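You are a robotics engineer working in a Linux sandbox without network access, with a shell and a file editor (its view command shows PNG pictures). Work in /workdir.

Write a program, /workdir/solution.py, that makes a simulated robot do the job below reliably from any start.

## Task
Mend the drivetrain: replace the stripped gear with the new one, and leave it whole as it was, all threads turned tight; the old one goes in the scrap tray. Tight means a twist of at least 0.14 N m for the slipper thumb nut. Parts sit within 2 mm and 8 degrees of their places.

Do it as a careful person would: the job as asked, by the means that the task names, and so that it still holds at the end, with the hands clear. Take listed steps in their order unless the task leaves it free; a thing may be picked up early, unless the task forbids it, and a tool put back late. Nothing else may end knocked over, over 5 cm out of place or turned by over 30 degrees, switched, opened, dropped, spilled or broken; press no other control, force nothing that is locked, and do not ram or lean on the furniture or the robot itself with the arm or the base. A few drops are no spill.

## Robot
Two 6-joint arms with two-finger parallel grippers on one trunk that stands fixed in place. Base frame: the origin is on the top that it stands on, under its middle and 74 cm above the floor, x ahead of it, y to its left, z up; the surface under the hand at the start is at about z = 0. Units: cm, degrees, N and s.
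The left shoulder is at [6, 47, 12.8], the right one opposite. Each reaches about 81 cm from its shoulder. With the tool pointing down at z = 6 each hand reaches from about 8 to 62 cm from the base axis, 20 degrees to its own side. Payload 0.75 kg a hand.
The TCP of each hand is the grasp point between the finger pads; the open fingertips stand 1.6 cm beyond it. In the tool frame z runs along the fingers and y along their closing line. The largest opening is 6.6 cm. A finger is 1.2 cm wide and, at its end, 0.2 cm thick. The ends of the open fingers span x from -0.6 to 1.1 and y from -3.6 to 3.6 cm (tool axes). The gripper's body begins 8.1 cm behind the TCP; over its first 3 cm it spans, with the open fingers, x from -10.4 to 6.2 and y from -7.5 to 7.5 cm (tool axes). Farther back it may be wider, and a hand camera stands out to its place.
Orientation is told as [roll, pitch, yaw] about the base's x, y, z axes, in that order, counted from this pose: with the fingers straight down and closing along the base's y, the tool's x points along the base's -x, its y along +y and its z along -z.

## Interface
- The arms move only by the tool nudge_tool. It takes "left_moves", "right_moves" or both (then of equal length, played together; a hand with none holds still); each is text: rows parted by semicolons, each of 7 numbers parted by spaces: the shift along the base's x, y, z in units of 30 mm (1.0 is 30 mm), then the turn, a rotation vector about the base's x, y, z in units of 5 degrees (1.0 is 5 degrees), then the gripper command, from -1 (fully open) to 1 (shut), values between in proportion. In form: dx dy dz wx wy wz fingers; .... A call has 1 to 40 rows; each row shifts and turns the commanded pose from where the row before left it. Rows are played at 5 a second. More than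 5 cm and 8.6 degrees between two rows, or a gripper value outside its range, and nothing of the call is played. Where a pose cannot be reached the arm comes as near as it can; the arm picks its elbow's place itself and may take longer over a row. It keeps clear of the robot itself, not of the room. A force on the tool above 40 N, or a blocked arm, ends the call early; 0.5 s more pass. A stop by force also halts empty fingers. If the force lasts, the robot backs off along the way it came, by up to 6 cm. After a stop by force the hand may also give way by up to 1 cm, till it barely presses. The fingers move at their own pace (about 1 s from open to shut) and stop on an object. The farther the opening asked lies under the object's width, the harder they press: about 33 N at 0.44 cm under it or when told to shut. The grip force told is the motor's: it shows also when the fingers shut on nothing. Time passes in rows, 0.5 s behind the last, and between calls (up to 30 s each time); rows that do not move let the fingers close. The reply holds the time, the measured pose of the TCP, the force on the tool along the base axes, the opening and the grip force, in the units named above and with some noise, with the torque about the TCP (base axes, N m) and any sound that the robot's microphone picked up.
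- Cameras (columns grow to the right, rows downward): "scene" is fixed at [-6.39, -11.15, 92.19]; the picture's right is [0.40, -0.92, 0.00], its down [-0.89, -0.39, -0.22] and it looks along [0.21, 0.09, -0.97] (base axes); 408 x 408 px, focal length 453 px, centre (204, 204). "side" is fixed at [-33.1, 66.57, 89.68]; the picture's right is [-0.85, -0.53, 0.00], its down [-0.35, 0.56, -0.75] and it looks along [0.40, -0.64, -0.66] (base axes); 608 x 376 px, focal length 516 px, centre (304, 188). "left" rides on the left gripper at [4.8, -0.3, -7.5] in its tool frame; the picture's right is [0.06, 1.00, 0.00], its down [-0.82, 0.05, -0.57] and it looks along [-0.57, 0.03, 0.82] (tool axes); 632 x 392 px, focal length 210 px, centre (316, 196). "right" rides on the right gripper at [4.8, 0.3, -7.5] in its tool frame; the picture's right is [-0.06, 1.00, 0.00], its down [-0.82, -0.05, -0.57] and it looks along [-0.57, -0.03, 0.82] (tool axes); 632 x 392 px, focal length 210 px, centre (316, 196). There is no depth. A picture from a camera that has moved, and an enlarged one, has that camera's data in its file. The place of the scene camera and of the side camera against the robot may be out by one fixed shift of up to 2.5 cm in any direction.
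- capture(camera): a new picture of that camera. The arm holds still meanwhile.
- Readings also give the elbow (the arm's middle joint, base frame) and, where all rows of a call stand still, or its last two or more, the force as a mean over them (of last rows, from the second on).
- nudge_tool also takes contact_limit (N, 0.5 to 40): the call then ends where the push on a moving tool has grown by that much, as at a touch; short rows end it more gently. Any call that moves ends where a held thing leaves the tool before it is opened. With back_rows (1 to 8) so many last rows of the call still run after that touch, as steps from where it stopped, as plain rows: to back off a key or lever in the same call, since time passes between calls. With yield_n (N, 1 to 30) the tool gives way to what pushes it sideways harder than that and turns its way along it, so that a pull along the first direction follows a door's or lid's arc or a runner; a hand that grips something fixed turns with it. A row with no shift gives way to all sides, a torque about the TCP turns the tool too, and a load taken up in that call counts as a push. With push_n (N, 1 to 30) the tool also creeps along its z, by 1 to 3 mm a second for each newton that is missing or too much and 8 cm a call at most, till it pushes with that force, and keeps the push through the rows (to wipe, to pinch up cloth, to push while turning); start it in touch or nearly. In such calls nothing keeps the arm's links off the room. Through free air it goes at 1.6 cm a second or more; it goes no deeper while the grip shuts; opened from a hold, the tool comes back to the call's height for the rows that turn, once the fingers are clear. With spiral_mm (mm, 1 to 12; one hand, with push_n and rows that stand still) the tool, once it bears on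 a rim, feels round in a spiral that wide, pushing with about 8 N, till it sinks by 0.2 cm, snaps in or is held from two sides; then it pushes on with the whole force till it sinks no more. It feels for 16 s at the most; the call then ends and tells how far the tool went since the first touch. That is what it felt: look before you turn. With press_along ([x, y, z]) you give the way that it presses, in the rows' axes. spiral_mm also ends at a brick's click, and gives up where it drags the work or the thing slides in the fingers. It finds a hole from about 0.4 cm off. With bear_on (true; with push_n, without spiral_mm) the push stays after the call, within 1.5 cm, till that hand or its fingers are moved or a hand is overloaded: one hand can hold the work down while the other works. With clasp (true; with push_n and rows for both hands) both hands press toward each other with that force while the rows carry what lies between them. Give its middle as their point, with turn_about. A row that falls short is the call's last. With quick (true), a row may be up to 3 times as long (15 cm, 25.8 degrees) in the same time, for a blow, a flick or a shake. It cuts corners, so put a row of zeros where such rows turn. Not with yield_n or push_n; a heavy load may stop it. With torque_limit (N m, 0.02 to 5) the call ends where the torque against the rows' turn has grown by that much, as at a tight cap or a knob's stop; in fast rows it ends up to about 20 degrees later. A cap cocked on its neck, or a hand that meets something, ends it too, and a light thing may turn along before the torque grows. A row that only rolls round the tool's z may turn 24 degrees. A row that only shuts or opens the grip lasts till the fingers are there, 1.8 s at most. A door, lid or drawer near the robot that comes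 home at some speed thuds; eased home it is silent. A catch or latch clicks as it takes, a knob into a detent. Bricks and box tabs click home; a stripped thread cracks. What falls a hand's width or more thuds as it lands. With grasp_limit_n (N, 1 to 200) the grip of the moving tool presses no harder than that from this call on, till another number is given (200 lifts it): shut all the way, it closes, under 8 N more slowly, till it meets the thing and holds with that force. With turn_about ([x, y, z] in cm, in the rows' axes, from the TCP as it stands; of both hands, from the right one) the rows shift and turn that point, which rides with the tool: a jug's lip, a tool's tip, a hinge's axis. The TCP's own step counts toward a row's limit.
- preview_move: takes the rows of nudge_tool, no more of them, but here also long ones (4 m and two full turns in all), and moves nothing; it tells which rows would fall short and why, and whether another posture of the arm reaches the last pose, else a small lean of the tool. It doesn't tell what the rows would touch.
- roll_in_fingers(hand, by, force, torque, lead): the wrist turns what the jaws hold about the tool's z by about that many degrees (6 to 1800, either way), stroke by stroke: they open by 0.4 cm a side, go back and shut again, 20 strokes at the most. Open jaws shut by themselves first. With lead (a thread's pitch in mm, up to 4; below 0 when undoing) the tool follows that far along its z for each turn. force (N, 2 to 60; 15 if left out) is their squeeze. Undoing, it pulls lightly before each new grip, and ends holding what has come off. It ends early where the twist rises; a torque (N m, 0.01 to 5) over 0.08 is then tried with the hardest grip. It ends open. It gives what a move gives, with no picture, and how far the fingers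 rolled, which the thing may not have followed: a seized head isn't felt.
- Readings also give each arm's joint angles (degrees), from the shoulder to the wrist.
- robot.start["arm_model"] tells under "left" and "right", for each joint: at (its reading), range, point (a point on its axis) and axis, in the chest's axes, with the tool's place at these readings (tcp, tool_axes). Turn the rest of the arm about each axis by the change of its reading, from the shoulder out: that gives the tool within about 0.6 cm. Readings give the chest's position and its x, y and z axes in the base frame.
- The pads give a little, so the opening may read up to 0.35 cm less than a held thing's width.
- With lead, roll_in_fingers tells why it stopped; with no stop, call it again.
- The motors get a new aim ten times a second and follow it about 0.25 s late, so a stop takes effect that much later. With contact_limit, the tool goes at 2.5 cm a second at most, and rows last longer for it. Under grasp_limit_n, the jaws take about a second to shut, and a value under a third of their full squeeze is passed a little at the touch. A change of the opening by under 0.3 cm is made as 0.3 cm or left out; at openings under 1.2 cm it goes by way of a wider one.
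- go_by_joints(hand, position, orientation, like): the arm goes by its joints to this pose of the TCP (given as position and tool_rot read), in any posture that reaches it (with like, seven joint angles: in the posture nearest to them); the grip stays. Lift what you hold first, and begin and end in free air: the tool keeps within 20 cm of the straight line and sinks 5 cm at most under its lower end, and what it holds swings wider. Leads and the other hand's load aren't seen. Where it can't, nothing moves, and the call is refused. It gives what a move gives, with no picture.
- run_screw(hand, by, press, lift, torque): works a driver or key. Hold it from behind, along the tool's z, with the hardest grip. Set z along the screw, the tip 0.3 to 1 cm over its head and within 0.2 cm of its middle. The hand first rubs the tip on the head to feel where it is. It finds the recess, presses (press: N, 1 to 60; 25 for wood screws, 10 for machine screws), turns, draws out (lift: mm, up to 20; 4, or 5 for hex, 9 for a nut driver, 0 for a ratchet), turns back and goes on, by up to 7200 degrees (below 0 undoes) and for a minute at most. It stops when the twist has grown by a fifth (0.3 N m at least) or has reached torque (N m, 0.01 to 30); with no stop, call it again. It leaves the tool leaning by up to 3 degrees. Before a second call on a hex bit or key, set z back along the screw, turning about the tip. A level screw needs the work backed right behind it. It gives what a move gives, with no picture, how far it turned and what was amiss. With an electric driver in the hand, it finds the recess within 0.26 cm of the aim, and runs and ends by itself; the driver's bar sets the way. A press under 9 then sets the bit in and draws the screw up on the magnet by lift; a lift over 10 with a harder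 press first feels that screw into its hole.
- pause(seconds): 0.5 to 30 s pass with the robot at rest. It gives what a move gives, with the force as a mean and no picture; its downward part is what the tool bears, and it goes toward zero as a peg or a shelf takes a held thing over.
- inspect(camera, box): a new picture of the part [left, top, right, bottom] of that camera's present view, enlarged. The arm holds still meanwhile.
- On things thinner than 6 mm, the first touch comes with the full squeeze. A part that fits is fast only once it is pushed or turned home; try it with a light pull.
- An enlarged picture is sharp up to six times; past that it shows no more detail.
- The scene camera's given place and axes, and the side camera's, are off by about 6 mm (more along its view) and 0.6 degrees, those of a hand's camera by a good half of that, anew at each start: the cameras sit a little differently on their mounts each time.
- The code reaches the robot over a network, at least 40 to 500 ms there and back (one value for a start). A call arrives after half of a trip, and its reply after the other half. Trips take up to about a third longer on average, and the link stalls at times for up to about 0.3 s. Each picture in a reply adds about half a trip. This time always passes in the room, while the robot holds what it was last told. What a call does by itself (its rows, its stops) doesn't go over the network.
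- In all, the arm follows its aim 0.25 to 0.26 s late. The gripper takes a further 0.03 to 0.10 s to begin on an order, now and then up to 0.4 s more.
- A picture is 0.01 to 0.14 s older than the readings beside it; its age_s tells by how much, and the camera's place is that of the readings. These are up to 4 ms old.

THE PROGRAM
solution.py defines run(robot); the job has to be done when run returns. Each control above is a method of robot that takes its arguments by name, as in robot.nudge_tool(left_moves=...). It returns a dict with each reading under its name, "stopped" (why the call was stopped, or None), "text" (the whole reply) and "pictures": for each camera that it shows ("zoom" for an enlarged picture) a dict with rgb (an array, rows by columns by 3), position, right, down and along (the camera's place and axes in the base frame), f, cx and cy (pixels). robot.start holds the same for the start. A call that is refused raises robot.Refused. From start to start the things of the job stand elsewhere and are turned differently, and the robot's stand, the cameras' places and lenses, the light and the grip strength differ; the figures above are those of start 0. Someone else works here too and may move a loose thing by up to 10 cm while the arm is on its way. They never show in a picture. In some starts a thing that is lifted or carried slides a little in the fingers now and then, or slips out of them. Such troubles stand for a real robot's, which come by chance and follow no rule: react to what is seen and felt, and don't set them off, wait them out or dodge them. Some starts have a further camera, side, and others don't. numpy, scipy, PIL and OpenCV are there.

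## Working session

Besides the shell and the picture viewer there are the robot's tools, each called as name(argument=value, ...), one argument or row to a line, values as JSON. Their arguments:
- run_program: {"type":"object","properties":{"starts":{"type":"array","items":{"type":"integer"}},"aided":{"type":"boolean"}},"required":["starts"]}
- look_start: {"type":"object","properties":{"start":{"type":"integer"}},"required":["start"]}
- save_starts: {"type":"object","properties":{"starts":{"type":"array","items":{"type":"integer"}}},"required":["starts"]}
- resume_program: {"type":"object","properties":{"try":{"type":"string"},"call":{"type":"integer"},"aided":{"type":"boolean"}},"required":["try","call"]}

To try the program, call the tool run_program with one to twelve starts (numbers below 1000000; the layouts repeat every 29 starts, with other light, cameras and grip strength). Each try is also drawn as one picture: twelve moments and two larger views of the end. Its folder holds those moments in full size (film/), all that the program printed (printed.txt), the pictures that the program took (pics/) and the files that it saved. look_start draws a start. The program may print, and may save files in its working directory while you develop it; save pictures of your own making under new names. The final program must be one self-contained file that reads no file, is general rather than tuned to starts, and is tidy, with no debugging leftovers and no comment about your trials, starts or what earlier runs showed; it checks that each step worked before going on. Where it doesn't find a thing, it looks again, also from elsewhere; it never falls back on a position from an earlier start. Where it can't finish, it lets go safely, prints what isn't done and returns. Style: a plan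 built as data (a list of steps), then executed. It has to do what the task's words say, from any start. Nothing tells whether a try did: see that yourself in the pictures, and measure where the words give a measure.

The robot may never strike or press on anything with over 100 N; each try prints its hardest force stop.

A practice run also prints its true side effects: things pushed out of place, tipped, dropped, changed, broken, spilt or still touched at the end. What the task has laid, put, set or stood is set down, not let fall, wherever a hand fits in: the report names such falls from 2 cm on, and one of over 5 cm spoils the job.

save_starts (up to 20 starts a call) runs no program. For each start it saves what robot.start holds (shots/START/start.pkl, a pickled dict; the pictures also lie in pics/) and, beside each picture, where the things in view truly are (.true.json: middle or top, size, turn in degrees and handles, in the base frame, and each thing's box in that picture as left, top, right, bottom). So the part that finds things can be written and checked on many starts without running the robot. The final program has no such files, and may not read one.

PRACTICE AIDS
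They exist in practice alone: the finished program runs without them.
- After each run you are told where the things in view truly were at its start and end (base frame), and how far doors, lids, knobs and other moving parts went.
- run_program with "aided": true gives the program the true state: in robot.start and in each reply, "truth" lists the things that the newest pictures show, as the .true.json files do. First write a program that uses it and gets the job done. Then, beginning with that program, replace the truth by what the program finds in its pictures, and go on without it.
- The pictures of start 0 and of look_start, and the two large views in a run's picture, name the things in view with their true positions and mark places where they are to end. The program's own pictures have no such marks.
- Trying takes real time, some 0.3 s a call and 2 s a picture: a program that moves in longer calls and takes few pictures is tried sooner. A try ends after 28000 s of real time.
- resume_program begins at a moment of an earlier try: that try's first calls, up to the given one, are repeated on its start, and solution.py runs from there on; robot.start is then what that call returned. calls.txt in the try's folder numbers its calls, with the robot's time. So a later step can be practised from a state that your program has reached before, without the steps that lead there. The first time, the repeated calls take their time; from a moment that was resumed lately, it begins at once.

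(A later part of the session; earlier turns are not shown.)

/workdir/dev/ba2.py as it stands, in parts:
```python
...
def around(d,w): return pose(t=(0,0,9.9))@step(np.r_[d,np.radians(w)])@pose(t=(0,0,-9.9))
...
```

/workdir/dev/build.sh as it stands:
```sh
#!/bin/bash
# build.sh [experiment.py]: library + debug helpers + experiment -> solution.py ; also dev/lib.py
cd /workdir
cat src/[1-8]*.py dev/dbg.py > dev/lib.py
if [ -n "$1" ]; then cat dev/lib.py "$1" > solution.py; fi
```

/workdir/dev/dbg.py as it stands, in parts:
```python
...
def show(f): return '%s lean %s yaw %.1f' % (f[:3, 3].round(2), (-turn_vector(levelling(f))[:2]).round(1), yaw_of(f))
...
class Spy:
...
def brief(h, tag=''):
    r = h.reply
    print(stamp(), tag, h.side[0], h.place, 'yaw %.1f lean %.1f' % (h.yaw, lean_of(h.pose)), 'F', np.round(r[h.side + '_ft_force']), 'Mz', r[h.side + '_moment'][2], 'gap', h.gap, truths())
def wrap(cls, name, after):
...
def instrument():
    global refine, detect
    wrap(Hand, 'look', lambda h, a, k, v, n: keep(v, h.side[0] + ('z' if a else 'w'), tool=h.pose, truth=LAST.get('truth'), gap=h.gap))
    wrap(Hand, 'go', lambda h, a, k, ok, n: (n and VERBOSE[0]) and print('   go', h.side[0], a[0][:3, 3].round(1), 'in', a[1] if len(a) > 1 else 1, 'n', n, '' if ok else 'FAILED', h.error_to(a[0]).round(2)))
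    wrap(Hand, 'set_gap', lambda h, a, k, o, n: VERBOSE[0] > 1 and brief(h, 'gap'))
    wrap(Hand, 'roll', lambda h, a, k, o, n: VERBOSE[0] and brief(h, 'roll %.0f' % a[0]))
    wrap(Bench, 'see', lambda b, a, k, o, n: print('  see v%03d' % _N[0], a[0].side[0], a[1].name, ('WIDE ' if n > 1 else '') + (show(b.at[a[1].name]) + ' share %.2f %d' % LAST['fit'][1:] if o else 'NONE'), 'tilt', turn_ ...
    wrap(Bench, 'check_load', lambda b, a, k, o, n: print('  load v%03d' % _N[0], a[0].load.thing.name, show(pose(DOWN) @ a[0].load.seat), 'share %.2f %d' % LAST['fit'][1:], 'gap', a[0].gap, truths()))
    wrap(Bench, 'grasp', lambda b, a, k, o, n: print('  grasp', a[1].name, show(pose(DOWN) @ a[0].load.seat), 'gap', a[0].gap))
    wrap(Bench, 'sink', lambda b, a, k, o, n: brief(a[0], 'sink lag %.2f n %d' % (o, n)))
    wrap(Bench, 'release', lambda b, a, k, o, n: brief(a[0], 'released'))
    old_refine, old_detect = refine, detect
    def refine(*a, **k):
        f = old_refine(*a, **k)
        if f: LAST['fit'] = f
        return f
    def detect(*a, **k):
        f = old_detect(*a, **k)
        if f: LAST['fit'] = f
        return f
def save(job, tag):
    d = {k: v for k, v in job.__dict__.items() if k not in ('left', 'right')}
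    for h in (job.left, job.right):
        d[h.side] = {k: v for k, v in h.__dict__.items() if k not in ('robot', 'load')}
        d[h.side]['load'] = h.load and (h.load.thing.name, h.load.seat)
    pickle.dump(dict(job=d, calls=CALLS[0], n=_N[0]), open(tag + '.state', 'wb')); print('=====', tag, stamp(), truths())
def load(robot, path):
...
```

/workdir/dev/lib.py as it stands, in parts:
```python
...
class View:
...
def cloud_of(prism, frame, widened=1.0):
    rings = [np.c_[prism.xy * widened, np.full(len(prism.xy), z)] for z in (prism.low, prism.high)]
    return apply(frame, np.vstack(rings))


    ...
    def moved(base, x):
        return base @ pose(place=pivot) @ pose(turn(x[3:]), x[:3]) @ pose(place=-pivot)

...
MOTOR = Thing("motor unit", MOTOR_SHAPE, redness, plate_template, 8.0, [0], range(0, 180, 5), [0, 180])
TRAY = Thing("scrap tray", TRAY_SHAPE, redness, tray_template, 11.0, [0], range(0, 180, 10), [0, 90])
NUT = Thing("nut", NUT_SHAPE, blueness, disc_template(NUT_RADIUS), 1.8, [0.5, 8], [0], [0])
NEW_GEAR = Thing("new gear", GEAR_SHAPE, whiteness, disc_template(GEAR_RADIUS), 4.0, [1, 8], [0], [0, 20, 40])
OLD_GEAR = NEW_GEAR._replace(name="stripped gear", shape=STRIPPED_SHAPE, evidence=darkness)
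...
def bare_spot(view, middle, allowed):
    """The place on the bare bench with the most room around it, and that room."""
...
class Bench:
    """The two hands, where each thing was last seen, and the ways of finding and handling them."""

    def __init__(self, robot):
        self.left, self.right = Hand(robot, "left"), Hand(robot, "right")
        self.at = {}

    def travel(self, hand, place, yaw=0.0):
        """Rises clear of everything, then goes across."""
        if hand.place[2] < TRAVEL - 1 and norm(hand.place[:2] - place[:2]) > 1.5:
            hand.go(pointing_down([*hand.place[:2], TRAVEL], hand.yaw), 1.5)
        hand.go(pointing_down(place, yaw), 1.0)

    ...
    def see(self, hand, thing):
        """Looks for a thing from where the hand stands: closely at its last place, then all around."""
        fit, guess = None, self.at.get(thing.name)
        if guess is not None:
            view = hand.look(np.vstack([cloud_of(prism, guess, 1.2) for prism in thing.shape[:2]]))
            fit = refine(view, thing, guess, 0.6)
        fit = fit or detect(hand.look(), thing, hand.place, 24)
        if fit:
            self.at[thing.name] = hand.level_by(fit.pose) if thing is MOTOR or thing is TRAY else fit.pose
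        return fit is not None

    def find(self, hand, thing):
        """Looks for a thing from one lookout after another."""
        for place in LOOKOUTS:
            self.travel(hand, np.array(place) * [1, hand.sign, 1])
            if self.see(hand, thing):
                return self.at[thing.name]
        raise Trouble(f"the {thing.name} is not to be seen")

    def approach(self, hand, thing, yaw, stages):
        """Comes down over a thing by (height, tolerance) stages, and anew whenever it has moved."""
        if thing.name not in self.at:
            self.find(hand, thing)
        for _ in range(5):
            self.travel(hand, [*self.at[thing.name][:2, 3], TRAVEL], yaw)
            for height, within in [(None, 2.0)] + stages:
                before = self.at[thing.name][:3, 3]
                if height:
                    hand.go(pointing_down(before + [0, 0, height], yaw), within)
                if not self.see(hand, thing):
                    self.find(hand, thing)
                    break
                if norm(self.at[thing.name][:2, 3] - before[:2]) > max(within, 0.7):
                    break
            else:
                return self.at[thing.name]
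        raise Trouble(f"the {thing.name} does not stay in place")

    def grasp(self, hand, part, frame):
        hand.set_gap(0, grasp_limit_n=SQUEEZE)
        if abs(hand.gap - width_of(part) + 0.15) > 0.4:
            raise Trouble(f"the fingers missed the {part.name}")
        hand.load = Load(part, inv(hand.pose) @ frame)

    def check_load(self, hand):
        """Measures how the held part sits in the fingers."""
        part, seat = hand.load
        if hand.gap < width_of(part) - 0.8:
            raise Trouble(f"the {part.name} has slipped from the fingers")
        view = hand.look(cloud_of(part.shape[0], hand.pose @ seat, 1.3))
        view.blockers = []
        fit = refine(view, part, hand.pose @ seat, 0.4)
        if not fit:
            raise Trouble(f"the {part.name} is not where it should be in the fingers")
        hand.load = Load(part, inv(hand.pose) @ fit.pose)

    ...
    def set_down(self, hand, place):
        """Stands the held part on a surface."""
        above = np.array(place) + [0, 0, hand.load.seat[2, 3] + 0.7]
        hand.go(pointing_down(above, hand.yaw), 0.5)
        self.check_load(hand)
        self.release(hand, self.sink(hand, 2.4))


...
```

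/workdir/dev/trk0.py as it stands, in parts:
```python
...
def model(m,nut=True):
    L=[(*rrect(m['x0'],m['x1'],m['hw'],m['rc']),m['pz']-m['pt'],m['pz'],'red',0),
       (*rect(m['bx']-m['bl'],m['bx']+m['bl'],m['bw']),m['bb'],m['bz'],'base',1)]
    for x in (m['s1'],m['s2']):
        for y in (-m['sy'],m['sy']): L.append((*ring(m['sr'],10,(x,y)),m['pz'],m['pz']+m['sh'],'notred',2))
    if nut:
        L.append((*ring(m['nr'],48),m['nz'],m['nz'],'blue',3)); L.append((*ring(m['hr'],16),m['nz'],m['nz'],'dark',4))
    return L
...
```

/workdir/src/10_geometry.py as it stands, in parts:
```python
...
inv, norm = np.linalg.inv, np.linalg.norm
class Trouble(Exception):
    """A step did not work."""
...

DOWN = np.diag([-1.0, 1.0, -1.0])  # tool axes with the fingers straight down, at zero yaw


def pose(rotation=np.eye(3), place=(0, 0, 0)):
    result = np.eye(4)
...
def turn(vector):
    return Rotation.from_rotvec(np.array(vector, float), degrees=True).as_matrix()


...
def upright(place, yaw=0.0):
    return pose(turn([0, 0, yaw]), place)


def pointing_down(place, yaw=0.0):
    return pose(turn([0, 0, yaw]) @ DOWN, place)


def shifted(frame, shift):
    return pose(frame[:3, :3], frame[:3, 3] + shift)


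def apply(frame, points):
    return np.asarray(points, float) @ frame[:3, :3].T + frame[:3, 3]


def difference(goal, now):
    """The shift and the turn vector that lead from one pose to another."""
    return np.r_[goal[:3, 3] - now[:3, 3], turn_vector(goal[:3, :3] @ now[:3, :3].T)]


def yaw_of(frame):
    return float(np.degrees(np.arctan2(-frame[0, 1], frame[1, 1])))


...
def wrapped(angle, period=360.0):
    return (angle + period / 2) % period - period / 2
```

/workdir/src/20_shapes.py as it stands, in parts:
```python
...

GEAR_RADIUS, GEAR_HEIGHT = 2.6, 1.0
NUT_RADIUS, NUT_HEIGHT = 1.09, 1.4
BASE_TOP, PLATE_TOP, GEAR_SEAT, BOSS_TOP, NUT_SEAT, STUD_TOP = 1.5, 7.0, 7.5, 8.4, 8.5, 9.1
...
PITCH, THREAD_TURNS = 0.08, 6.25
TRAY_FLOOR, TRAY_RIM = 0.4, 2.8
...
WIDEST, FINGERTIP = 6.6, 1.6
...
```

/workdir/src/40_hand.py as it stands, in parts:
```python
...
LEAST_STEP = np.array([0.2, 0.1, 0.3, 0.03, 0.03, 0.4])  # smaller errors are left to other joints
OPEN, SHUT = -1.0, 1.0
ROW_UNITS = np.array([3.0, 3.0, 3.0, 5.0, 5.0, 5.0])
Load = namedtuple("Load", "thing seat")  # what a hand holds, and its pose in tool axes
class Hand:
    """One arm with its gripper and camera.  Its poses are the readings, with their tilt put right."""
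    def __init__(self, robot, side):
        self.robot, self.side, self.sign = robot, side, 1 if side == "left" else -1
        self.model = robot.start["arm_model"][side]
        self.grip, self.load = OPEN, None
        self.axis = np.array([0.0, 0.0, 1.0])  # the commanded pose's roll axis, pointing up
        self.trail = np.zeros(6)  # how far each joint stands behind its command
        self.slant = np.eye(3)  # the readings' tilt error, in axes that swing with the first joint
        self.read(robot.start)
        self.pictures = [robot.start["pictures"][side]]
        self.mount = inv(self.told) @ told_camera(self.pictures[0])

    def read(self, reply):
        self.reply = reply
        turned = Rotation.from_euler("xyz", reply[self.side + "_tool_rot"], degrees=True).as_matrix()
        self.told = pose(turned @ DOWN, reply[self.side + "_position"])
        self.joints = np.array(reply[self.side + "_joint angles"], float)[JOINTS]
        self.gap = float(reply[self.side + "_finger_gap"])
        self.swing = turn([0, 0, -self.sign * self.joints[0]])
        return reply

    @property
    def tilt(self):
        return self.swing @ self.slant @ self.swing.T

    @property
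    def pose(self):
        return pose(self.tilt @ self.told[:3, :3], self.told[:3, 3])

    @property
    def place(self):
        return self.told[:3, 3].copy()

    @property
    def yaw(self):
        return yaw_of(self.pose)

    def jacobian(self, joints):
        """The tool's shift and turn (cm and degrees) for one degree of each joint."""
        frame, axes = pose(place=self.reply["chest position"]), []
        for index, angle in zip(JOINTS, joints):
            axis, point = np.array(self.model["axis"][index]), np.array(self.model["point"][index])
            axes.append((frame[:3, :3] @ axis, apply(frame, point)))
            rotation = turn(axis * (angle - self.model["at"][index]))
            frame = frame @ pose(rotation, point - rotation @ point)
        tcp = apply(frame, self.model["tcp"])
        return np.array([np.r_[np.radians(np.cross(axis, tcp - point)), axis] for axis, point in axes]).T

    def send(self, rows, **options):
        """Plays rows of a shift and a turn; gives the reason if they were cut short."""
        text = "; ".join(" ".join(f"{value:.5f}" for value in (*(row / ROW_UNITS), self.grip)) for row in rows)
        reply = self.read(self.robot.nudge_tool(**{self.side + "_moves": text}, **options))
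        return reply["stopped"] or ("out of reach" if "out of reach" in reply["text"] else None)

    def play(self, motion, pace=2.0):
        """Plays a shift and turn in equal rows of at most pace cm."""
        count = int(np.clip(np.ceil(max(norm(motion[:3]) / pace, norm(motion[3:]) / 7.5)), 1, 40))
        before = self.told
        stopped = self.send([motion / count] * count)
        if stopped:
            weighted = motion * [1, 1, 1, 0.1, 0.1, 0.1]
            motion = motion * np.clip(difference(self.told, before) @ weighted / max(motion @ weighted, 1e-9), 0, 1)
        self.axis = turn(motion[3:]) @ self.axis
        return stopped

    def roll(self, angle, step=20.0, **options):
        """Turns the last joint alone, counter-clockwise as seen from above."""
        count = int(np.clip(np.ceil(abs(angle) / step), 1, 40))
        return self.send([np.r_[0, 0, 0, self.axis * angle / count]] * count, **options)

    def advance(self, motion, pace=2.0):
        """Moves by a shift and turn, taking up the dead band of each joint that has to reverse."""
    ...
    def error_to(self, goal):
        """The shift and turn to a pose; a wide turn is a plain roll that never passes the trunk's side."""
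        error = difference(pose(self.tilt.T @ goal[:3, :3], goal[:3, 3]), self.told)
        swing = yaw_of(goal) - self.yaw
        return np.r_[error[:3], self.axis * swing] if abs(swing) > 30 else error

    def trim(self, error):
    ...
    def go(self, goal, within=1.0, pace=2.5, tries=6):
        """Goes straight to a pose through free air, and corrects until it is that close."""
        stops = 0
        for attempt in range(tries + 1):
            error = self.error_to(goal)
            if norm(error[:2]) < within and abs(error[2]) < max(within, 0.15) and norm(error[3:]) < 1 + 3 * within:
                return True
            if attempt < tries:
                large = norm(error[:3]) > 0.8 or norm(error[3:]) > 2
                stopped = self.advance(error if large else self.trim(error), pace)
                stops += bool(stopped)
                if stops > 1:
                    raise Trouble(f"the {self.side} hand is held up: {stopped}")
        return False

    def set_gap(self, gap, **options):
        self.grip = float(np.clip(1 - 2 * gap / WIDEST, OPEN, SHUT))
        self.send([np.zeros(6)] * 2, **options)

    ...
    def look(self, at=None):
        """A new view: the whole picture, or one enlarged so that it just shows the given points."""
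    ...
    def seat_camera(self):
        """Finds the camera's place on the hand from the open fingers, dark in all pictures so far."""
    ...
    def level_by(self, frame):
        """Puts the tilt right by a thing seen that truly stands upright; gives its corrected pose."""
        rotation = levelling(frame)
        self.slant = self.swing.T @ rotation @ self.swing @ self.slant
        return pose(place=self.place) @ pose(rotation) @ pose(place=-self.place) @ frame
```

run_program(
  starts=[15],
)

```text
start 15: the program ran to its end; ended at 14 s after 26 calls; force stops 0; side effects: none; picture: runs/021_start15/film.png
truly, at the start (base frame, cm): motor unit middle [11.7, -4.4, 4.5], turned -87.0 degrees; new gear middle [11.0, 16.1, 1.9], turned -79.0 degrees; slipper thumb nut middle [11.6, -2.8, 9.2], turned -87.0 degrees; stripped gear middle [11.6, -2.8, 8.0], turned -87.0 degrees; scrap top [10.8, -25.8, 0.4], turned -118.0 degrees; leaflet middle [36.4, -8.6, 13.3], turned -80.0 degrees; spares board middle [8.5, 15.6, 1.0], turned -79.0 degrees; scrap tray middle [10.8, -25.8, 1.4], turned -118.0 degrees; orange phase lead middle [35.4, -50.9, 1.0]; orange bullet plug middle [44.6, -48.7, 1.3], turned -90.0 degrees; second lead board middle [37.8, -50.9, 0.4], turned -90.0 degrees; orange bullet plug middle [44.6, -53.1, 1.3], turned -90.0 degrees; blue phase lead middle [35.4, 36.7, 1.0]
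truly, at the end (base frame, cm): motor unit middle [11.7, -4.4, 4.5], turned -87.0 degrees; new gear middle [11.0, 16.1, 1.9], turned -79.0 degrees; slipper thumb nut middle [11.6, -2.8, 9.2], turned -87.0 degrees; stripped gear middle [11.6, -2.8, 8.0], turned -87.0 degrees; scrap top [10.8, -25.8, 0.4], turned -118.0 degrees; scrap tray middle [10.8, -25.8, 1.4], turned -118.0 degrees; blue phase lead middle [35.4, 36.7, 1.0]; first lead board middle [37.8, 41.2, 0.4], turned -90.0 degrees; yellow phase lead middle [35.3, 45.7, 1.0]; leaflet middle [36.4, -8.6, 13.3], turned -80.0 degrees; spares board middle [8.5, 15.6, 1.0], turned -79.0 degrees; orange phase lead middle [35.4, -50.9, 1.0]; second lead board middle [37.8, -50.9, 0.4], turned -90.0 degrees; orange bullet plug middle [44.6, -48.7, 1.3], turned -90.0 degrees
25, 26 (row 1: the arm is stretched; short by 3.6 cm and 0.0 degrees; no clear posture reaches the last pose from here)
other way 25 15 right hand would fall short: row 18, 19, 20, 21, 22, 23, 24, 25, 26, 27, 28, 29, 30, 31 (row 18: the arm would meet the robot's body; short by 1.6 cm and 4.0 degrees; no clear posture reaches the last pose from here)
74 every row is in reach
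   went [ 12.96 -23.06  19.91] [ 73.8 -20.3 116.3   0.1  84.3  73.6] None
78 right hand would fall short: row 1 (row 1: the arm would meet the robot's body; short by 0.7 cm and 0.0 degrees; no clear posture reaches the last pose from here; it does with the tool turned by [-11.0, 11.0, 0.0] degrees about the base axes)
   refused it found no way there; nothing moved
80 right hand would fall short: row 1 (row 1: the arm would meet the robot's body; short by 1.5 cm and 0.0 degrees; no clear posture reaches the last pose from here; it does with the tool turned by [-11.0, 11.0, 0.0] degrees about the base axes)
   refused it found no way there; nothing moved
83 right hand would fall short: row 1 (row 1: the arm would meet the robot's body; short by 2.9 cm and 0.0 degrees; no clear posture reaches the last pose from here; it does with the tool turned by [0.0, 15.0, 0.0] degrees about the base axes)
   refused it found no way there; nothing moved
86 right hand would fall short: row 1 (row 1: the arm would meet the robot's body; short by 4.1 cm and 0.0 degrees; no clear posture reaches the last pose from here; it does with the tool turned by [0.0, 15.0, 0.0] degrees about the base axes)
   refused it found no way there; nothing moved
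88 right hand would fall short: row 1 (row 1: the arm would meet the robot's body; short by 5.0 cm and 0.0 degrees; no clear posture reaches the last pose from here; it does with the tool turned by [0.0, 15.0, 0.0] degrees about the base axes)
   refused it found no way there; nothing moved
90 right hand would fall short: row 1 (row 1: the arm would meet the robot's body; short by 5.9 cm and 0.0 degrees; no clear posture reaches the last pose from here; it does with the tool turned by [0.0, 30.0, 0.0] degrees about the base axes)
   refused it found no way there; nothing moved
95 right hand would fall short: row 1 (row 1: the arm would meet the robot's body; short by 8.0 cm and 0.0 degrees; no clear posture reaches the last pose from here; it does with the tool turned by [0.0, 30.0, 0.0] degrees about the base axes)
   refused it found no way there; nothing moved
```

```bash
cd /workdir && cat runs/021_start15/printed.txt
```

```text
from start right hand would fall short: row 1 (row 1: the arm would meet the robot's body; short by 13.5 cm and 0.0 degrees; no clear posture reaches the last pose from here; it does with the tool turned by [0.0, 30.0, 0.0] degrees about the base axes)
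from start right hand would fall short: row 1 (row 1: the arm would meet the robot's body; short by 7.0 cm and 0.0 degrees; no clear posture reaches the last pose from here; it does with the tool turned by [0.0, 15.0, 0.0] degrees about the base axes)
25 15 right hand would fall short: row 10, 11, 12, 13, 14, 15, 16, 17, 18, 19, 20, 21, 22, 23, 24, 25, 26 (row 10: the arm would meet the robot's body; short by 1.0 cm and 0.0 degrees; no clear posture reaches the last pose from here)
25 35 right hand would fall short: row 10, 11, 12, 13, 14, 15, 16, 17, 18, 19, 20, 21, 22, 23, 24, 25, 26 (row 10: the arm would meet the robot's body; short by 1.1 cm and 0.0 degrees; no clear posture reaches the last pose from here)
35 40 right hand would fall short: row 1, 2, 3, 4, 5, 6, 7, 8, 9, 10, 11, 12, 13, 14, 15, 16, 17, 18, 19, 20, 21, 22, 23, 24, 25, 26 (row 1: joint 5 at its end (1 is at the shoulder); short by 0.4 cm and 0.0 degrees; no clear posture reaches the last pose from here)
45 20 right hand would fall short: row 10, 11, 12, 13, 14, 15, 16, 17, 18, 19, 20, 21, 22, 23, 24, 25, 26 (row 10: the arm would meet the robot's body; short by 1.4 cm and 0.0 degrees; no clear posture reaches the last pose from here)
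60 15 right hand would fall short: row 1, 2, 3, 4, 5, 6, 7, 8, 9, 10, 11, 12, 13, 14, 15, 16, 17, 18, 19, 20, 21, 22, 23, 24, 25, 26 (row 1: the arm is stretched; short by 3.6 cm and 0.0 degrees; no clear posture reaches the last pose from here)
other way 25 15 right hand would fall short: row 18, 19, 20, 21, 22, 23, 24, 25, 26, 27, 28, 29, 30, 31 (row 18: the arm would meet the robot's body; short by 1.6 cm and 4.0 degrees; no clear posture reaches the last pose from here)
74 every row is in reach
   went [ 12.96 -23.06  19.91] [ 73.8 -20.3 116.3   0.1  84.3  73.6] None
78 right hand would fall short: row 1 (row 1: the arm would meet the robot's body; short by 0.7 cm and 0.0 degrees; no clear posture reaches the last pose from here; it does with the tool turned by [-11.0, 11.0, 0.0] degrees about the base axes)
   refused it found no way there; nothing moved
80 right hand would fall short: row 1 (row 1: the arm would meet the robot's body; short by 1.5 cm and 0.0 degrees; no clear posture reaches the last pose from here; it does with the tool turned by [-11.0, 11.0, 0.0] degrees about the base axes)
   refused it found no way there; nothing moved
83 right hand would fall short: row 1 (row 1: the arm would meet the robot's body; short by 2.9 cm and 0.0 degrees; no clear posture reaches the last pose from here; it does with the tool turned by [0.0, 15.0, 0.0] degrees about the base axes)
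   refused it found no way there; nothing moved
86 right hand would fall short: row 1 (row 1: the arm would meet the robot's body; short by 4.1 cm and 0.0 degrees; no clear posture reaches the last pose from here; it does with the tool turned by [0.0, 15.0, 0.0] degrees about the base axes)
   refused it found no way there; nothing moved
88 right hand would fall short: row 1 (row 1: the arm would meet the robot's body; short by 5.0 cm and 0.0 degrees; no clear posture reaches the last pose from here; it does with the tool turned by [0.0, 15.0, 0.0] degrees about the base axes)
   refused it found no way there; nothing moved
90 right hand would fall short: row 1 (row 1: the arm would meet the robot's body; short by 5.9 cm and 0.0 degrees; no clear posture reaches the last pose from here; it does with the tool turned by [0.0, 30.0, 0.0] degrees about the base axes)
   refused it found no way there; nothing moved
95 right hand would fall short: row 1 (row 1: the arm would meet the robot's body; short by 8.0 cm and 0.0 degrees; no clear posture reaches the last pose from here; it does with the tool turned by [0.0, 30.0, 0.0] degrees about the base axes)
   refused it found no way there; nothing moved
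```

```bash
cd /workdir && python - <<'EOF'
import re
p='src/10_geometry.py'; s=open(p).read()
s=s.replace('''DOWN = np.diag([-1.0, 1.0, -1.0])  # tool axes with the fingers straight down, at zero yaw
''','''DOWN = np.diag([-1.0, 1.0, -1.0])  # tool axes with the fingers straight down, at zero yaw
PINCH = np.array([0.0, 0.0, 1.1])  # the point between the pads where parts are held, in tool axes
UP = np.array([0.0, 0.0, 1.0])
''')
s=s.replace('''def pointing_down(place, yaw=0.0):
    return pose(turn([0, 0, yaw]) @ DOWN, place)
''','''def reaching(place, yaw=0.0, lean=0.0):
    """The tool's pose with its pinch point at a place, leaning about the fingers' closing line."""
    rotation = turn([0, 0, yaw]) @ turn([0, lean, 0]) @ DOWN
    return pose(rotation, np.array(place) - rotation @ PINCH)
''')
open(p,'w').write(s)

p='src/40_hand.py'; s=open(p).read()
s=s.replace('''OPEN, SHUT =''','''SWING_LIMIT = np.radians(76.0)  # farther toward the trunk, an arm would meet its own foot
WRIST = 20.0  # how far the wrist lies behind the TCP
OPEN, SHUT =''')
s=s.replace('''        self.grip, self.load = OPEN, None
''','''        self.outward = np.array([np.sin(SWING_LIMIT), self.sign * np.cos(SWING_LIMIT), 0.0])
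        self.grip, self.load = OPEN, None
''')
s=s.replace('''    @property
    def place(self):
        return self.told[:3, 3].copy()
''','''    @property
    def place(self):
        return apply(self.pose, PINCH)
''')
s=s.replace('''    def jacobian(self, joints):''','''    @property
    def lean(self):
        return float(np.degrees(np.arcsin(self.pose[2, 0])))

    def room(self, goal):
        """How far the wrist stays from the limit of the arm's swing, in a pose."""
        wrist = goal[:3, 3] - WRIST * self.tilt.T @ goal[:3, 2]
        return float((wrist - self.model["point"][0]) @ self.outward)

    def jacobian(self, joints):''')
s=s.replace('''        """The shift and turn to a pose; a wide turn is a plain roll that never passes the trunk's side."""
        error = difference(pose(self.tilt.T @ goal[:3, :3], goal[:3, 3]), self.told)
        swing = yaw_of(goal) - self.yaw
        return np.r_[error[:3], self.axis * swing] if abs(swing) > 30 else error
''','''        return difference(pose(self.tilt.T @ goal[:3, :3], goal[:3, 3]), self.told)
''')
s=s.replace('''        stops = 0
        for attempt''','''        stops = 0
        if abs(yaw_of(goal) - self.yaw) > 120:
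            self.roll(yaw_of(goal) - self.yaw)
        for attempt''')
s=s.replace('''        return pose(place=self.place) @ pose(rotation) @ pose(place=-self.place) @ frame''','''        tcp = self.told[:3, 3]
        return pose(rotation, tcp - rotation @ tcp) @ frame''')
s=s.replace('''    def play(self, motion, pace=2.0):''','''    def play(self, motion, pace=2.0, **options):''').replace("self.send([motion / count] * count)","self.send([motion / count] * count, **options)")
open(p,'w').write(s)
EOF
cat > src/50_handling.py <<'EOF'
# ----------------------------------------------------------------------------------------- handling

TRAVEL = 13.5  # the height at which a held part clears everything on the bench
LOOKOUTS = [(21, 4, 21), (19, 22, 20), (27, 12, 21), (27, 30, 20), (14, 14, 22), (21, -8, 22)]  # y to the hand's side
REST = (24, 32, 21)
LEANS = range(20, 38, 2)  # a leaning hand reaches nearer to the trunk and looks straighter down
ROOM = 1.5  # to be kept from the limit of an arm's swing
SQUEEZE = 20  # N


def width_of(part):
    return 2 * NUT_RADIUS if part is NUT else GEAR_WIDTH


def least_lean(hand, *grips):
    """The least lean at which a hand has room at each of the given (place, yaw)."""
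    return next((lean for lean in LEANS if all(hand.room(reaching(*grip, lean)) > ROOM for grip in grips)), LEANS[-1])


class Bench:
    """The two hands, where each thing was last seen, and the ways of finding and handling them."""

    def __init__(self, robot):
        self.left, self.right = Hand(robot, "left"), Hand(robot, "right")
        self.at = {}

    def travel(self, hand, place, yaw=0.0, lean=0.0):
        """Rises clear of everything, then goes across."""
        if hand.place[2] < TRAVEL - 1 and norm(hand.place[:2] - place[:2]) > 1.5:
            hand.advance(np.r_[(TRAVEL - hand.place[2]) * UP, 0, 0, 0])
        hand.go(reaching(place, yaw, lean), 1.0)

    def retire(self, hand):
        self.travel(hand, np.array(REST) * [1, hand.sign, 1])

    def see(self, hand, thing):
        """Looks for a thing from where the hand stands: closely at its last place, then all around."""
        fit, guess = None, self.at.get(thing.name)
        if guess is not None:
            view = hand.look(np.vstack([cloud_of(prism, guess, 1.2) for prism in thing.shape[:2]]))
            fit = refine(view, thing, guess, 0.6)
        fit = fit or detect(hand.look(), thing, hand.place, 24)
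        if fit:
            self.at[thing.name] = hand.level_by(fit.pose) if thing is MOTOR or thing is TRAY else fit.pose
        return fit is not None

    def find(self, hand, thing):
        """Looks for a thing from one lookout after another."""
        for place in np.array(LOOKOUTS) * [1, hand.sign, 1]:
            self.travel(hand, place, 0, least_lean(hand, (place, 0)))
            if self.see(hand, thing):
                return self.at[thing.name]
        raise Trouble(f"the {thing.name} is not to be seen")

    def approach(self, hand, thing, yaw, lean, stages):
        """Comes down over a thing by (height, tolerance) stages, and anew whenever it has moved."""
        if thing.name not in self.at:
            self.find(hand, thing)
        for _ in range(5):
            self.travel(hand, [*self.at[thing.name][:2, 3], TRAVEL], yaw, lean)
            for height, within in [(None, 2.0)] + stages:
                before = self.at[thing.name][:3, 3]
                if height:
                    hand.go(reaching(before + height * UP, yaw, lean), within)
                if not self.see(hand, thing):
                    self.find(hand, thing)
                    break
                if norm(self.at[thing.name][:2, 3] - before[:2]) > max(within, 0.7):
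                    break
            else:
                return self.at[thing.name]
        raise Trouble(f"the {thing.name} does not stay in place")

    def grasp(self, hand, part, frame):
        hand.set_gap(0, grasp_limit_n=SQUEEZE)
        if abs(hand.gap - width_of(part) + 0.15) > 0.4:
            raise Trouble(f"the fingers missed the {part.name}")
        hand.load = Load(part, inv(hand.pose) @ frame)

    def check_load(self, hand):
        """Measures how the held part sits in the fingers."""
        part, seat = hand.load
        if hand.gap < width_of(part) - 0.8:
            raise Trouble(f"the {part.name} has slipped from the fingers")
        view = hand.look(cloud_of(part.shape[0], hand.pose @ seat, 1.3))
        view.blockers = []
        fit = refine(view, part, hand.pose @ seat, 0.4)
        if not fit:
            raise Trouble(f"the {part.name} is not where it should be in the fingers")
        hand.load = Load(part, inv(hand.pose) @ fit.pose)

    def pick(self, hand, part, yaw, lean, height):
        """Takes a loose part from above, pinching it that far above its underside."""
        hand.set_gap(min(WIDEST, width_of(part) + 2.4))
        frame = self.approach(hand, part, yaw, lean, [(height + 4, 0.4), (height + 1.5, 0.12), (height, 0.08)])
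        self.grasp(hand, part, frame)
        hand.advance(np.array([0, 0, 1.5, 0, 0, 0]), 0.4)
        self.check_load(hand)

    def sink(self, hand, force=3, rows=6, **options):
        """Lowers the hand until it bears on something."""
        hand.send([np.zeros(6)] * rows, push_n=force, press_along=[0, 0, -1], **options)

    def release(self, hand):
        """Opens, and rises clear."""
        part, seat = hand.load
        self.at[part.name], hand.load = hand.pose @ seat, None
        hand.set_gap(min(WIDEST, width_of(part) + 2.4))
        hand.advance(np.array([0, 0, 3.0, 0, 0, 0]), 0.75)

    def set_down(self, hand, place):
        """Stands the held part on a surface."""
        self.check_load(hand)
        hand.go(shifted(hand.pose, place + 0.8 * UP - (hand.pose @ hand.load.seat)[:3, 3]), 0.5)
        self.sink(hand)
        self.release(hand)


EOF
sed -i 's/^GEAR_RADIUS, GEAR_HEIGHT = 2.6, 1.0/GEAR_RADIUS, GEAR_WIDTH, GEAR_HEIGHT = 2.6, 5.0, 1.0  # the width is what the fingers feel/' src/20_shapes.py
cat > src/60_job.py <<'EOF'
# ------------------------------------------------------------------------------------------ the job

STROKE = (-85.0, 105.0)  # the right hand's yaws at the two ends of a stroke on the nut
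NUT_GAP = 3.9
NUT_PINCH, GEAR_PINCH = 0.9, 0.55  # how far above their undersides the parts are pinched


def outward_yaw(hand):
    return float(np.degrees(np.arctan2(hand.outward[1], hand.outward[0])))


def gear_yaw(hand, motor):
    """The yaw with the best reach at which both fingers stay clear of the pinion."""
    best = outward_yaw(hand)
    across = best + wrapped(yaw_of(motor) - best, 180)
    return float(np.clip(best, across - 38, across + 38))


class Repair(Bench):
    """The steps of the job.  Each checks its own outcome and raises Trouble if it fell short."""

    def __init__(self, robot):
        super().__init__(robot)
        self.undone = 0.0  # turns

    @property
    def motor(self):
        return self.at[MOTOR.name]

    def seat_cameras(self):
        for hand in (self.left, self.right):
            self.travel(hand, (18, 22 * hand.sign, 23), -45 * hand.sign)
            hand.pictures.append(hand.robot.capture(camera=hand.side)["pictures"][hand.side])
            self.retire(hand)
            if not hand.seat_camera():
                raise Trouble(f"the {hand.side} camera does not show its fingertips")

    def grip_fitted_gear(self, hand, part, *later):
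        """Grips the gear on the hub, leaning enough for that and for the later (place, yaw)."""
        yaw, height = gear_yaw(hand, self.motor), GEAR_SEAT + GEAR_PINCH
        lean = least_lean(hand, (self.motor[:3, 3], yaw), *later)
        hand.set_gap(WIDEST)
        self.approach(hand, MOTOR, yaw, lean, [(height + 2.5, 0.2), (height, 0.15)])
        self.grasp(hand, part, self.motor @ pose(place=GEAR_SEAT * UP))

    def over_nut(self, yaw, rise):
        self.right.go(reaching(apply(self.motor, (NUT_SEAT + rise + NUT_PINCH) * UP), yaw), 0.2)

    def comes_away(self, hand):
        """Pulls lightly on the held nut, and eases off again if it holds."""
        start = hand.place[2]
        hand.advance(np.array([0, 0, 0.5, 0, 0, 0]), 0.4)
        if hand.place[2] - start > 0.2:
            return True
        hand.advance(np.array([0, 0, -0.5, 0, 0, 0]), 0.4)
        return False

    def unscrew_nut(self):
        hand = self.right
        hand.set_gap(NUT_GAP)
        self.approach(hand, MOTOR, STROKE[0], 0, [(11.2, 0.15)])
        while self.undone < 2 * THREAD_TURNS:
            rise = PITCH * min(self.undone, THREAD_TURNS)
            self.over_nut(STROKE[0], rise)
            self.grasp(hand, NUT, self.motor @ pose(place=(0, 0, NUT_SEAT + rise)))
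            start = hand.yaw
            hand.roll(STROKE[1] - start)
            self.undone += (hand.yaw - start) / 360
            if self.undone > THREAD_TURNS - 0.5 and self.comes_away(hand):
                hand.advance(np.array([0, 0, 1.0, 0, 0, 0]), 0.4)
                return self.check_load(hand)
            hand.load = None
            hand.set_gap(NUT_GAP)
            hand.roll(STROKE[0] - hand.yaw)
            self.see(hand, MOTOR)
        raise Trouble("the nut does not come off")

    def set_nut_aside(self):
        hand, shaft = self.right, self.motor[:2, 3]

        def allowed(places):
            return (norm(places[..., :2] - shaft, axis=-1) > 15) & (places[..., 0] < 31) & (abs(places[..., 1] + 22) < 13)

        self.travel(hand, (25, -25, 16))
        spot, room = bare_spot(hand.look(), hand.place[:2], allowed)
        if room < 2.5:
            raise Trouble("there is no room for the nut")
        self.travel(hand, [*spot[:2], 7])
        self.set_down(hand, spot)

    def scrap_old_gear(self):
        hand = self.right
        self.travel(hand, (18, -22, 19), 0, LEANS[0])
        self.see(hand, TRAY)
        self.grip_fitted_gear(hand, OLD_GEAR, (self.at[TRAY.name][:3, 3], outward_yaw(hand)))
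        hand.advance(np.array([0, 0, 2.4, 0, 0, 0]), 0.25)
        self.check_load(hand)
        tray = self.approach(hand, TRAY, outward_yaw(hand), hand.lean, [(8, 0.6)])
        self.set_down(hand, apply(tray, TRAY_FLOOR * UP))
        self.retire(hand)

    def align(self, hand, height, within):
        """Brings the held part's underside onto the shaft's axis at that height, its bore square to the hub."""
        part, seat = hand.load
        yaw = yaw_of(hand.pose @ seat)
        yaw += 0 if part is NUT else wrapped(yaw_of(self.motor) - yaw, 60)
        return hand.go(upright(apply(self.motor, height * UP), yaw) @ inv(seat), within, 0.5, 12)

    def take_new_gear(self):
        hand = self.left
        self.find(hand, MOTOR)
        gear = self.find(hand, NEW_GEAR)
        fitting, best = gear_yaw(hand, self.motor), outward_yaw(hand)
        picking = best + wrapped(fitting - yaw_of(self.motor) + yaw_of(gear) - best, 60)
        lean = least_lean(hand, (gear[:3, 3], picking), (self.motor[:3, 3], fitting))
        self.pick(hand, NEW_GEAR, picking, lean, GEAR_PINCH)


EOF
sed -i "s/'sink lag %.2f n %d' % (o, n)/'sink'/; s/show(pose(DOWN) @ a\[0\].load.seat)/held(a[0])/g; s/'yaw %.1f lean %.1f' % (h.yaw, lean_of(h.pose))/'yaw %.1f lean %.1f J1 %.1f' % (h.yaw, h.lean, h.joints[0])/" dev/dbg.py
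cat >> dev/dbg.py <<'EOF'
def held(h): return show(pose(turn([0, 0, -h.yaw])) @ shifted(h.pose @ h.load.seat, -h.place))
EOF
cat > dev/e.py <<'EOF'
def run(robot):
    instrument()
    job = Repair(Spy(robot)); hand = job.right
    job.seat_cameras()
    job.find(hand, MOTOR)
    room = hand.room(reaching(job.motor[:3, 3])); print('room', room)
    shift = hand.outward * max(2.8 - room, 3)
    save(job, 'found')
    for sgn in (1, -1):
        job.grip_fitted_gear(hand, OLD_GEAR, (job.motor[:3, 3] + sgn * shift - 2 * hand.outward, gear_yaw(hand, job.motor)))
        brief(hand, 'gripped'); start, sent = hand.place, np.zeros(3)
        for k in range(10):
            left = (sgn * shift - (hand.place - start)) * [1, 1, 0]
            if norm(left) < 0.5: break
            left *= min(1, 1.5 / norm(left))
            st = hand.play(np.r_[left, 0, 0, 0], 0.3); sent += left
            brief(hand, 'drag lag %s' % (sent - (hand.place - start)).round(2))
            if st: break
        hand.play(np.r_[-(sent - (hand.place - start)) * [1, 1, 0], 0, 0, 0], 0.3); brief(hand, 'unloaded')
        job.at[MOTOR.name] = shifted(job.motor, (hand.place - start) * [1, 1, 0])
        hand.load = None; hand.set_gap(WIDEST); brief(hand, 'open')
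        hand.advance(np.array([0, 0, 3.0, 0, 0, 0]), 0.75)
        job.see(hand, MOTOR); brief(hand, 'up')
        job.retire(hand)
EOF
dev/build.sh dev/e.py; python -c "import solution"
```

```text
(no output)
```

run_program(
  starts=[15,11],
  aided=true,
)

```text
start 15: the program ran to its end; ended at 98 s after 61 calls; force stops 0; side effects: none; picture: runs/022_start15/film.png
truly, at the start (base frame, cm): motor unit middle [11.7, -4.4, 4.5], turned -87.0 degrees; new gear middle [11.0, 16.1, 1.9], turned -79.0 degrees; slipper thumb nut middle [11.6, -2.8, 9.2], turned -87.0 degrees; stripped gear middle [11.6, -2.8, 8.0], turned -87.0 degrees; scrap top [10.8, -25.8, 0.4], turned -118.0 degrees; leaflet middle [36.4, -8.6, 13.3], turned -80.0 degrees; spares board middle [8.5, 15.6, 1.0], turned -79.0 degrees; scrap tray middle [10.8, -25.8, 1.4], turned -118.0 degrees; orange phase lead middle [35.4, -50.9, 1.0]; orange bullet plug middle [44.6, -48.7, 1.3], turned -90.0 degrees; second lead board middle [37.8, -50.9, 0.4], turned -90.0 degrees; orange bullet plug middle [44.6, -53.1, 1.3], turned -90.0 degrees; blue phase lead middle [35.4, 36.7, 1.0]
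truly, at the end (base frame, cm): motor unit middle [13.5, -5.1, 4.5], turned -58.0 degrees; new gear middle [11.0, 16.1, 1.9], turned -79.0 degrees; slipper thumb nut middle [12.6, -3.8, 9.2], turned -57.0 degrees; stripped gear middle [12.6, -3.7, 8.0], turned -57.0 degrees; scrap top [10.8, -25.8, 0.4], turned -118.0 degrees; blue phase lead middle [35.4, 36.7, 1.0]; scrap tray middle [10.8, -25.8, 1.4], turned -118.0 degrees; first lead board middle [37.8, 41.2, 0.4], turned -90.0 degrees; yellow phase lead middle [35.3, 45.7, 1.0]; leaflet middle [36.4, -8.6, 13.3], turned -80.0 degrees; blue bullet plug middle [44.5, 34.5, 1.3], turned -90.0 degrees; blue bullet plug middle [44.5, 38.9, 1.3], turned -90.0 degrees; orange phase lead middle [35.4, -50.9, 1.0]; spares board middle [8.5, 15.6, 1.0], turned -79.0 degrees; yellow bullet plug middle [44.5, 43.5, 1.3], turned -90.0 degrees; second lead board middle [37.8, -50.9, 0.4], turned -90.0 degrees
 t72 drag lag [-2.86  0.71  0.01] r [19.322 -4.558  7.856] yaw -53.7 lean 29.8 J1 60.0 F [16.  2.  5.] Mz 0.32 gap 4.87 mot[19.4, -6.1, 4.5] y-86 t0 sli[19.3, -4.5, 9.2] y-86 t0 str[19.3, -4.5, 8.0] y-86 t0 new[11.0, 16.1, 1.9] y-79 t0
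c48 t74 drag lag [-4.24  0.98  0.05] r [19.251 -4.467  7.815] yaw -55.9 lean 29.7 J1 60.5 F [19.  2.  5.] Mz 0.14 gap 4.87 mot[19.4, -6.1, 4.5] y-86 t0 sli[19.3, -4.5, 9.2] y-86 t0 str[19.3, -4.5, 8.0] y-86 t0 new[11.0, 16.1, 1.9] y-79 t0
c49 t76 drag lag [-5.51  1.2   0.01] r [19.06  -4.338  7.854] yaw -57.9 lean 29.6 J1 61.1 F [22.  0.  5.] Mz 0.07 gap 4.85 mot[19.3, -6.1, 4.6] y-86 t1 sli[19.2, -4.5, 9.2] y-86 t1 str[19.2, -4.5, 8.0] y-86 t1 new[11.0, 16.1, 1.9] y-79 t0
c50 t78 drag lag [-2.02  0.09  0.  ] r [14.108 -2.896  7.868] yaw -53.3 lean 30.0 J1 68.0 F [8. 6. 1.] Mz 0.32 gap 4.6 mot[15.7, -5.2, 4.7] y-65 t2 sli[14.9, -3.8, 9.4] y-65 t2 str[14.9, -3.8, 8.2] y-65 t2 new[11.0, 16.1, 1.9] y-79 t0
c51 t80 drag lag [-3.59  0.07  0.14] r [14.182 -2.718  7.727] yaw -55.3 lean 30.0 J1 68.2 F [18. 12.  1.] Mz 0.23 gap 4.58 mot[15.7, -5.1, 4.6] y-65 t1 sli[15.0, -3.7, 9.3] y-65 t1 str[15.0, -3.7, 8.1] y-65 t1 new[11.0, 16.1, 1.9] y-79 t0
c52 t82 drag lag [-4.99  0.11  0.04] r [14.081 -2.716  7.827] yaw -56.7 lean 29.9 J1 68.8 F [21. 10.  3.] Mz 0.11 gap 4.56 mot[15.7, -5.2, 4.7] y-65 t2 sli[14.9, -3.8, 9.3] y-65 t2 str[14.9, -3.8, 8.1] y-65 t2 new[11.0, 16.1, 1.9] y-79 t0
c53 t84 drag lag [-4.34  0.01  0.08] r [11.931 -2.569  7.789] yaw -55.6 lean 30.1 J1 71.6 F [18.  6.  4.] Mz 0.41 gap 4.51 mot[13.8, -5.1, 4.7] y-60 t2 sli[12.8, -3.8, 9.3] y-60 t2 str[12.9, -3.7, 8.1] y-60 t2 new[11.0, 16.1, 1.9] y-79 t0
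c54 t88 unloaded r [11.606 -2.622  7.682] yaw -52.9 lean 30.4 J1 70.9 F [-4. -4. -0.] Mz -0.38 gap 4.49 mot[13.5, -5.1, 4.5] y-58 t0 sli[12.6, -3.8, 9.2] y-57 t0 str[12.6, -3.7, 8.0] y-57 t0 new[11.0, 16.1, 1.9] y-79 t0
c55 t89 open r [11.775 -2.744  7.681] yaw -52.0 lean 30.4 J1 70.6 F [-2. -4. -0.] Mz -0.18 gap 6.59 mot[13.5, -5.1, 4.5] y-58 t0 sli[12.6, -3.8, 9.2] y-57 t0 str[12.6, -3.7, 8.0] y-57 t0 new[11.0, 16.1, 1.9] y-79 t0
  see v010 r motor unit WIDE [12.6  -3.95  0.  ] lean [-0. -0.] yaw -61.0 share 0.98 219 tilt [ 1.5 -1.9]
c58 t91 up r [11.998 -2.531 10.893] yaw -51.8 lean 29.6 J1 70.6 F [-0.  2. -7.] Mz -0.11 gap 6.59 mot[13.5, -5.1, 4.5] y-58 t0 sli[12.6, -3.8, 9.2] y-57 t0 str[12.6, -3.7, 8.0] y-57 t0 new[11.0, 16.1, 1.9] y-79 t0
   go r [ 24.  -32.   22.1] in 1.0 n 2  [ 0.    0.02 -0.12  0.   -0.39 -0.13]

start 11: the program ran to its end; ended at 97 s after 58 calls; force stops 0; side effects: none; picture: runs/022_start11/film.png
truly, at the start (base frame, cm): motor unit middle [15.3, -3.8, 4.5], turned -105.0 degrees; new gear middle [12.2, 19.0, 1.9], turned -121.0 degrees; slipper thumb nut middle [15.7, -2.3, 9.2], turned -105.0 degrees; stripped gear middle [15.7, -2.3, 8.0], turned -105.0 degrees; scrap top [8.9, -21.9, 0.4], turned -90.0 degrees; leaflet middle [39.6, 0.9, 13.3], turned -94.0 degrees; scrap tray middle [8.9, -21.9, 1.4], turned -90.0 degrees; spares board middle [10.1, 20.3, 1.0], turned -121.0 degrees; orange phase lead middle [35.4, -45.9, 1.0]; orange bullet plug middle [44.6, -43.7, 1.3], turned -90.0 degrees; second lead board middle [37.8, -45.9, 0.4], turned -90.0 degrees; blue bullet plug middle [44.5, 39.5, 1.3], turned -90.0 degrees; blue phase lead middle [35.4, 41.7, 1.0]; orange bullet plug middle [44.6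, -48.1, 1.3], turned -90.0 degrees; blue bullet plug middle [44.5, 43.9, 1.3], turned -90.0 degrees; first lead board middle [37.8, 46.2, 0.4], turned -90.0 degrees
truly, at the end (base frame, cm): motor unit middle [14.0, -3.7, 4.5], turned -98.0 degrees; new gear middle [12.2, 19.0, 1.9], turned -121.0 degrees; slipper thumb nut middle [14.3, -2.1, 9.2], turned -99.0 degrees; stripped gear middle [14.3, -2.1, 8.0], turned -99.0 degrees; scrap top [8.9, -21.9, 0.4], turned -90.0 degrees; blue phase lead middle [35.4, 41.7, 1.0]; orange phase lead middle [35.4, -45.9, 1.0]; scrap tray middle [8.9, -21.9, 1.4], turned -90.0 degrees; spares board middle [10.1, 20.3, 1.0], turned -121.0 degrees; first lead board middle [37.8, 46.2, 0.4], turned -90.0 degrees; second lead board middle [37.8, -45.9, 0.4], turned -90.0 degrees; blue bullet plug middle [44.5, 39.5, 1.3], turned -90.0 degrees; yellow phase lead middle [35.3, 50.7, 1.0]; blue bullet plug middle [44.5, 43.9, 1.3], turned -90.0 degrees; orange bullet plug middle [44.6, -43.7, 1.3], turned -90.0 degrees; orange bullet plug middle [44.6, -48.1, 1.3], turned -90.0 degrees
.0] y-105 t1 new[12.2, 19.0, 1.9] y-121 t0
c46 t74 drag lag [-2.51  0.53 -0.02] r [16.352 -2.125  8.143] yaw -64.2 lean 27.3 J1 69.6 F [8. 3. 0.] Mz 0.08 gap 4.89 mot[16.2, -3.8, 4.5] y-103 t0 sli[16.5, -2.3, 9.2] y-103 t0 str[16.5, -2.3, 8.0] y-104 t0 new[12.2, 19.0, 1.9] y-121 t0
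c47 t76 drag lag [-3.43  0.71 -0.01] r [16.318 -2.095  8.132] yaw -64.6 lean 27.2 J1 69.8 F [14.  5.  1.] Mz 0.35 gap 4.89 mot[16.1, -3.8, 4.5] y-103 t0 sli[16.5, -2.3, 9.2] y-103 t0 str[16.5, -2.3, 8.0] y-104 t0 new[12.2, 19.0, 1.9] y-121 t0
c48 t78 drag lag [-4.31  0.82 -0.03] r [16.277 -2.034  8.151] yaw -65.4 lean 27.0 J1 70.2 F [16.  3.  1.] Mz 0.23 gap 4.89 mot[16.1, -3.8, 4.5] y-103 t0 sli[16.5, -2.3, 9.2] y-103 t0 str[16.5, -2.3, 8.0] y-104 t0 new[12.2, 19.0, 1.9] y-121 t0
c49 t79 drag lag [-5.03  0.86 -0.11] r [16.124 -1.96   8.229] yaw -66.5 lean 26.8 J1 70.8 F [18. -1.  2.] Mz 0.09 gap 4.9 mot[16.0, -3.8, 4.6] y-103 t1 sli[16.3, -2.2, 9.3] y-104 t1 str[16.4, -2.2, 8.1] y-104 t1 new[12.2, 19.0, 1.9] y-121 t0
c50 t81 drag lag [-5.73  0.91 -0.11] r [16.094 -1.961  8.229] yaw -66.6 lean 26.8 J1 70.9 F [17. -1.  1.] Mz 0.01 gap 4.9 mot[16.0, -3.8, 4.6] y-103 t1 sli[16.3, -2.2, 9.3] y-104 t1 str[16.3, -2.3, 8.1] y-104 t1 new[12.2, 19.0, 1.9] y-121 t0
  !! c51 None None ["right hand out of reach, approached as far as the arm can: row 1 (row 1: the arm would meet the robot's body; short by 0.3 cm and 0.0 degrees)"]
c51 t82 drag lag [-6.41  0.94 -0.11] r [16.086 -1.95   8.229] yaw -66.7 lean 26.8 J1 70.9 F [17. -0.  1.] Mz -0.01 gap 4.9 mot[16.0, -3.8, 4.6] y-104 t1 sli[16.3, -2.2, 9.3] y-104 t1 str[16.3, -2.2, 8.1] y-104 t1 new[12.2, 19.0, 1.9] y-121 t0
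c52 t87 unloaded r [14.114 -1.972  8.18 ] yaw -59.1 lean 28.1 J1 71.0 F [-15. -13.   0.] Mz -0.14 gap 4.87 mot[14.0, -3.7, 4.5] y-98 t0 sli[14.3, -2.1, 9.2] y-99 t0 str[14.3, -2.1, 8.0] y-99 t0 new[12.2, 19.0, 1.9] y-121 t0
c53 t89 open r [15.012 -1.912  8.311] yaw -60.1 lean 28.3 J1 69.9 F [-11. -10.  -1.] Mz -0.13 gap 6.59 mot[14.0, -3.7, 4.5] y-98 t0 sli[14.3, -2.1, 9.2] y-99 t0 str[14.3, -2.1, 8.0] y-99 t0 new[12.2, 19.0, 1.9] y-121 t0
  see v009 r motor unit [14.15 -2.15  0.01] lean [-0. -0.] yaw -94.7 share 0.94 144 tilt [-1.3  3.2]
c55 t90 up r [17.554 -1.783 10.778] yaw -62.3 lean 27.9 J1 67.3 F [ 0.  2. -8.] Mz -0.14 gap 6.57 mot[14.0, -3.7, 4.5] y-98 t0 sli[14.3, -2.1, 9.2] y-99 t0 str[14.3, -2.1, 8.0] y-99 t0 new[12.2, 19.0, 1.9] y-121 t0
   go r [ 24.  -32.   22.1] in 1.0 n 2  [ 0.09  0.09 -0.15  0.34 -0.02 -0.12]
```

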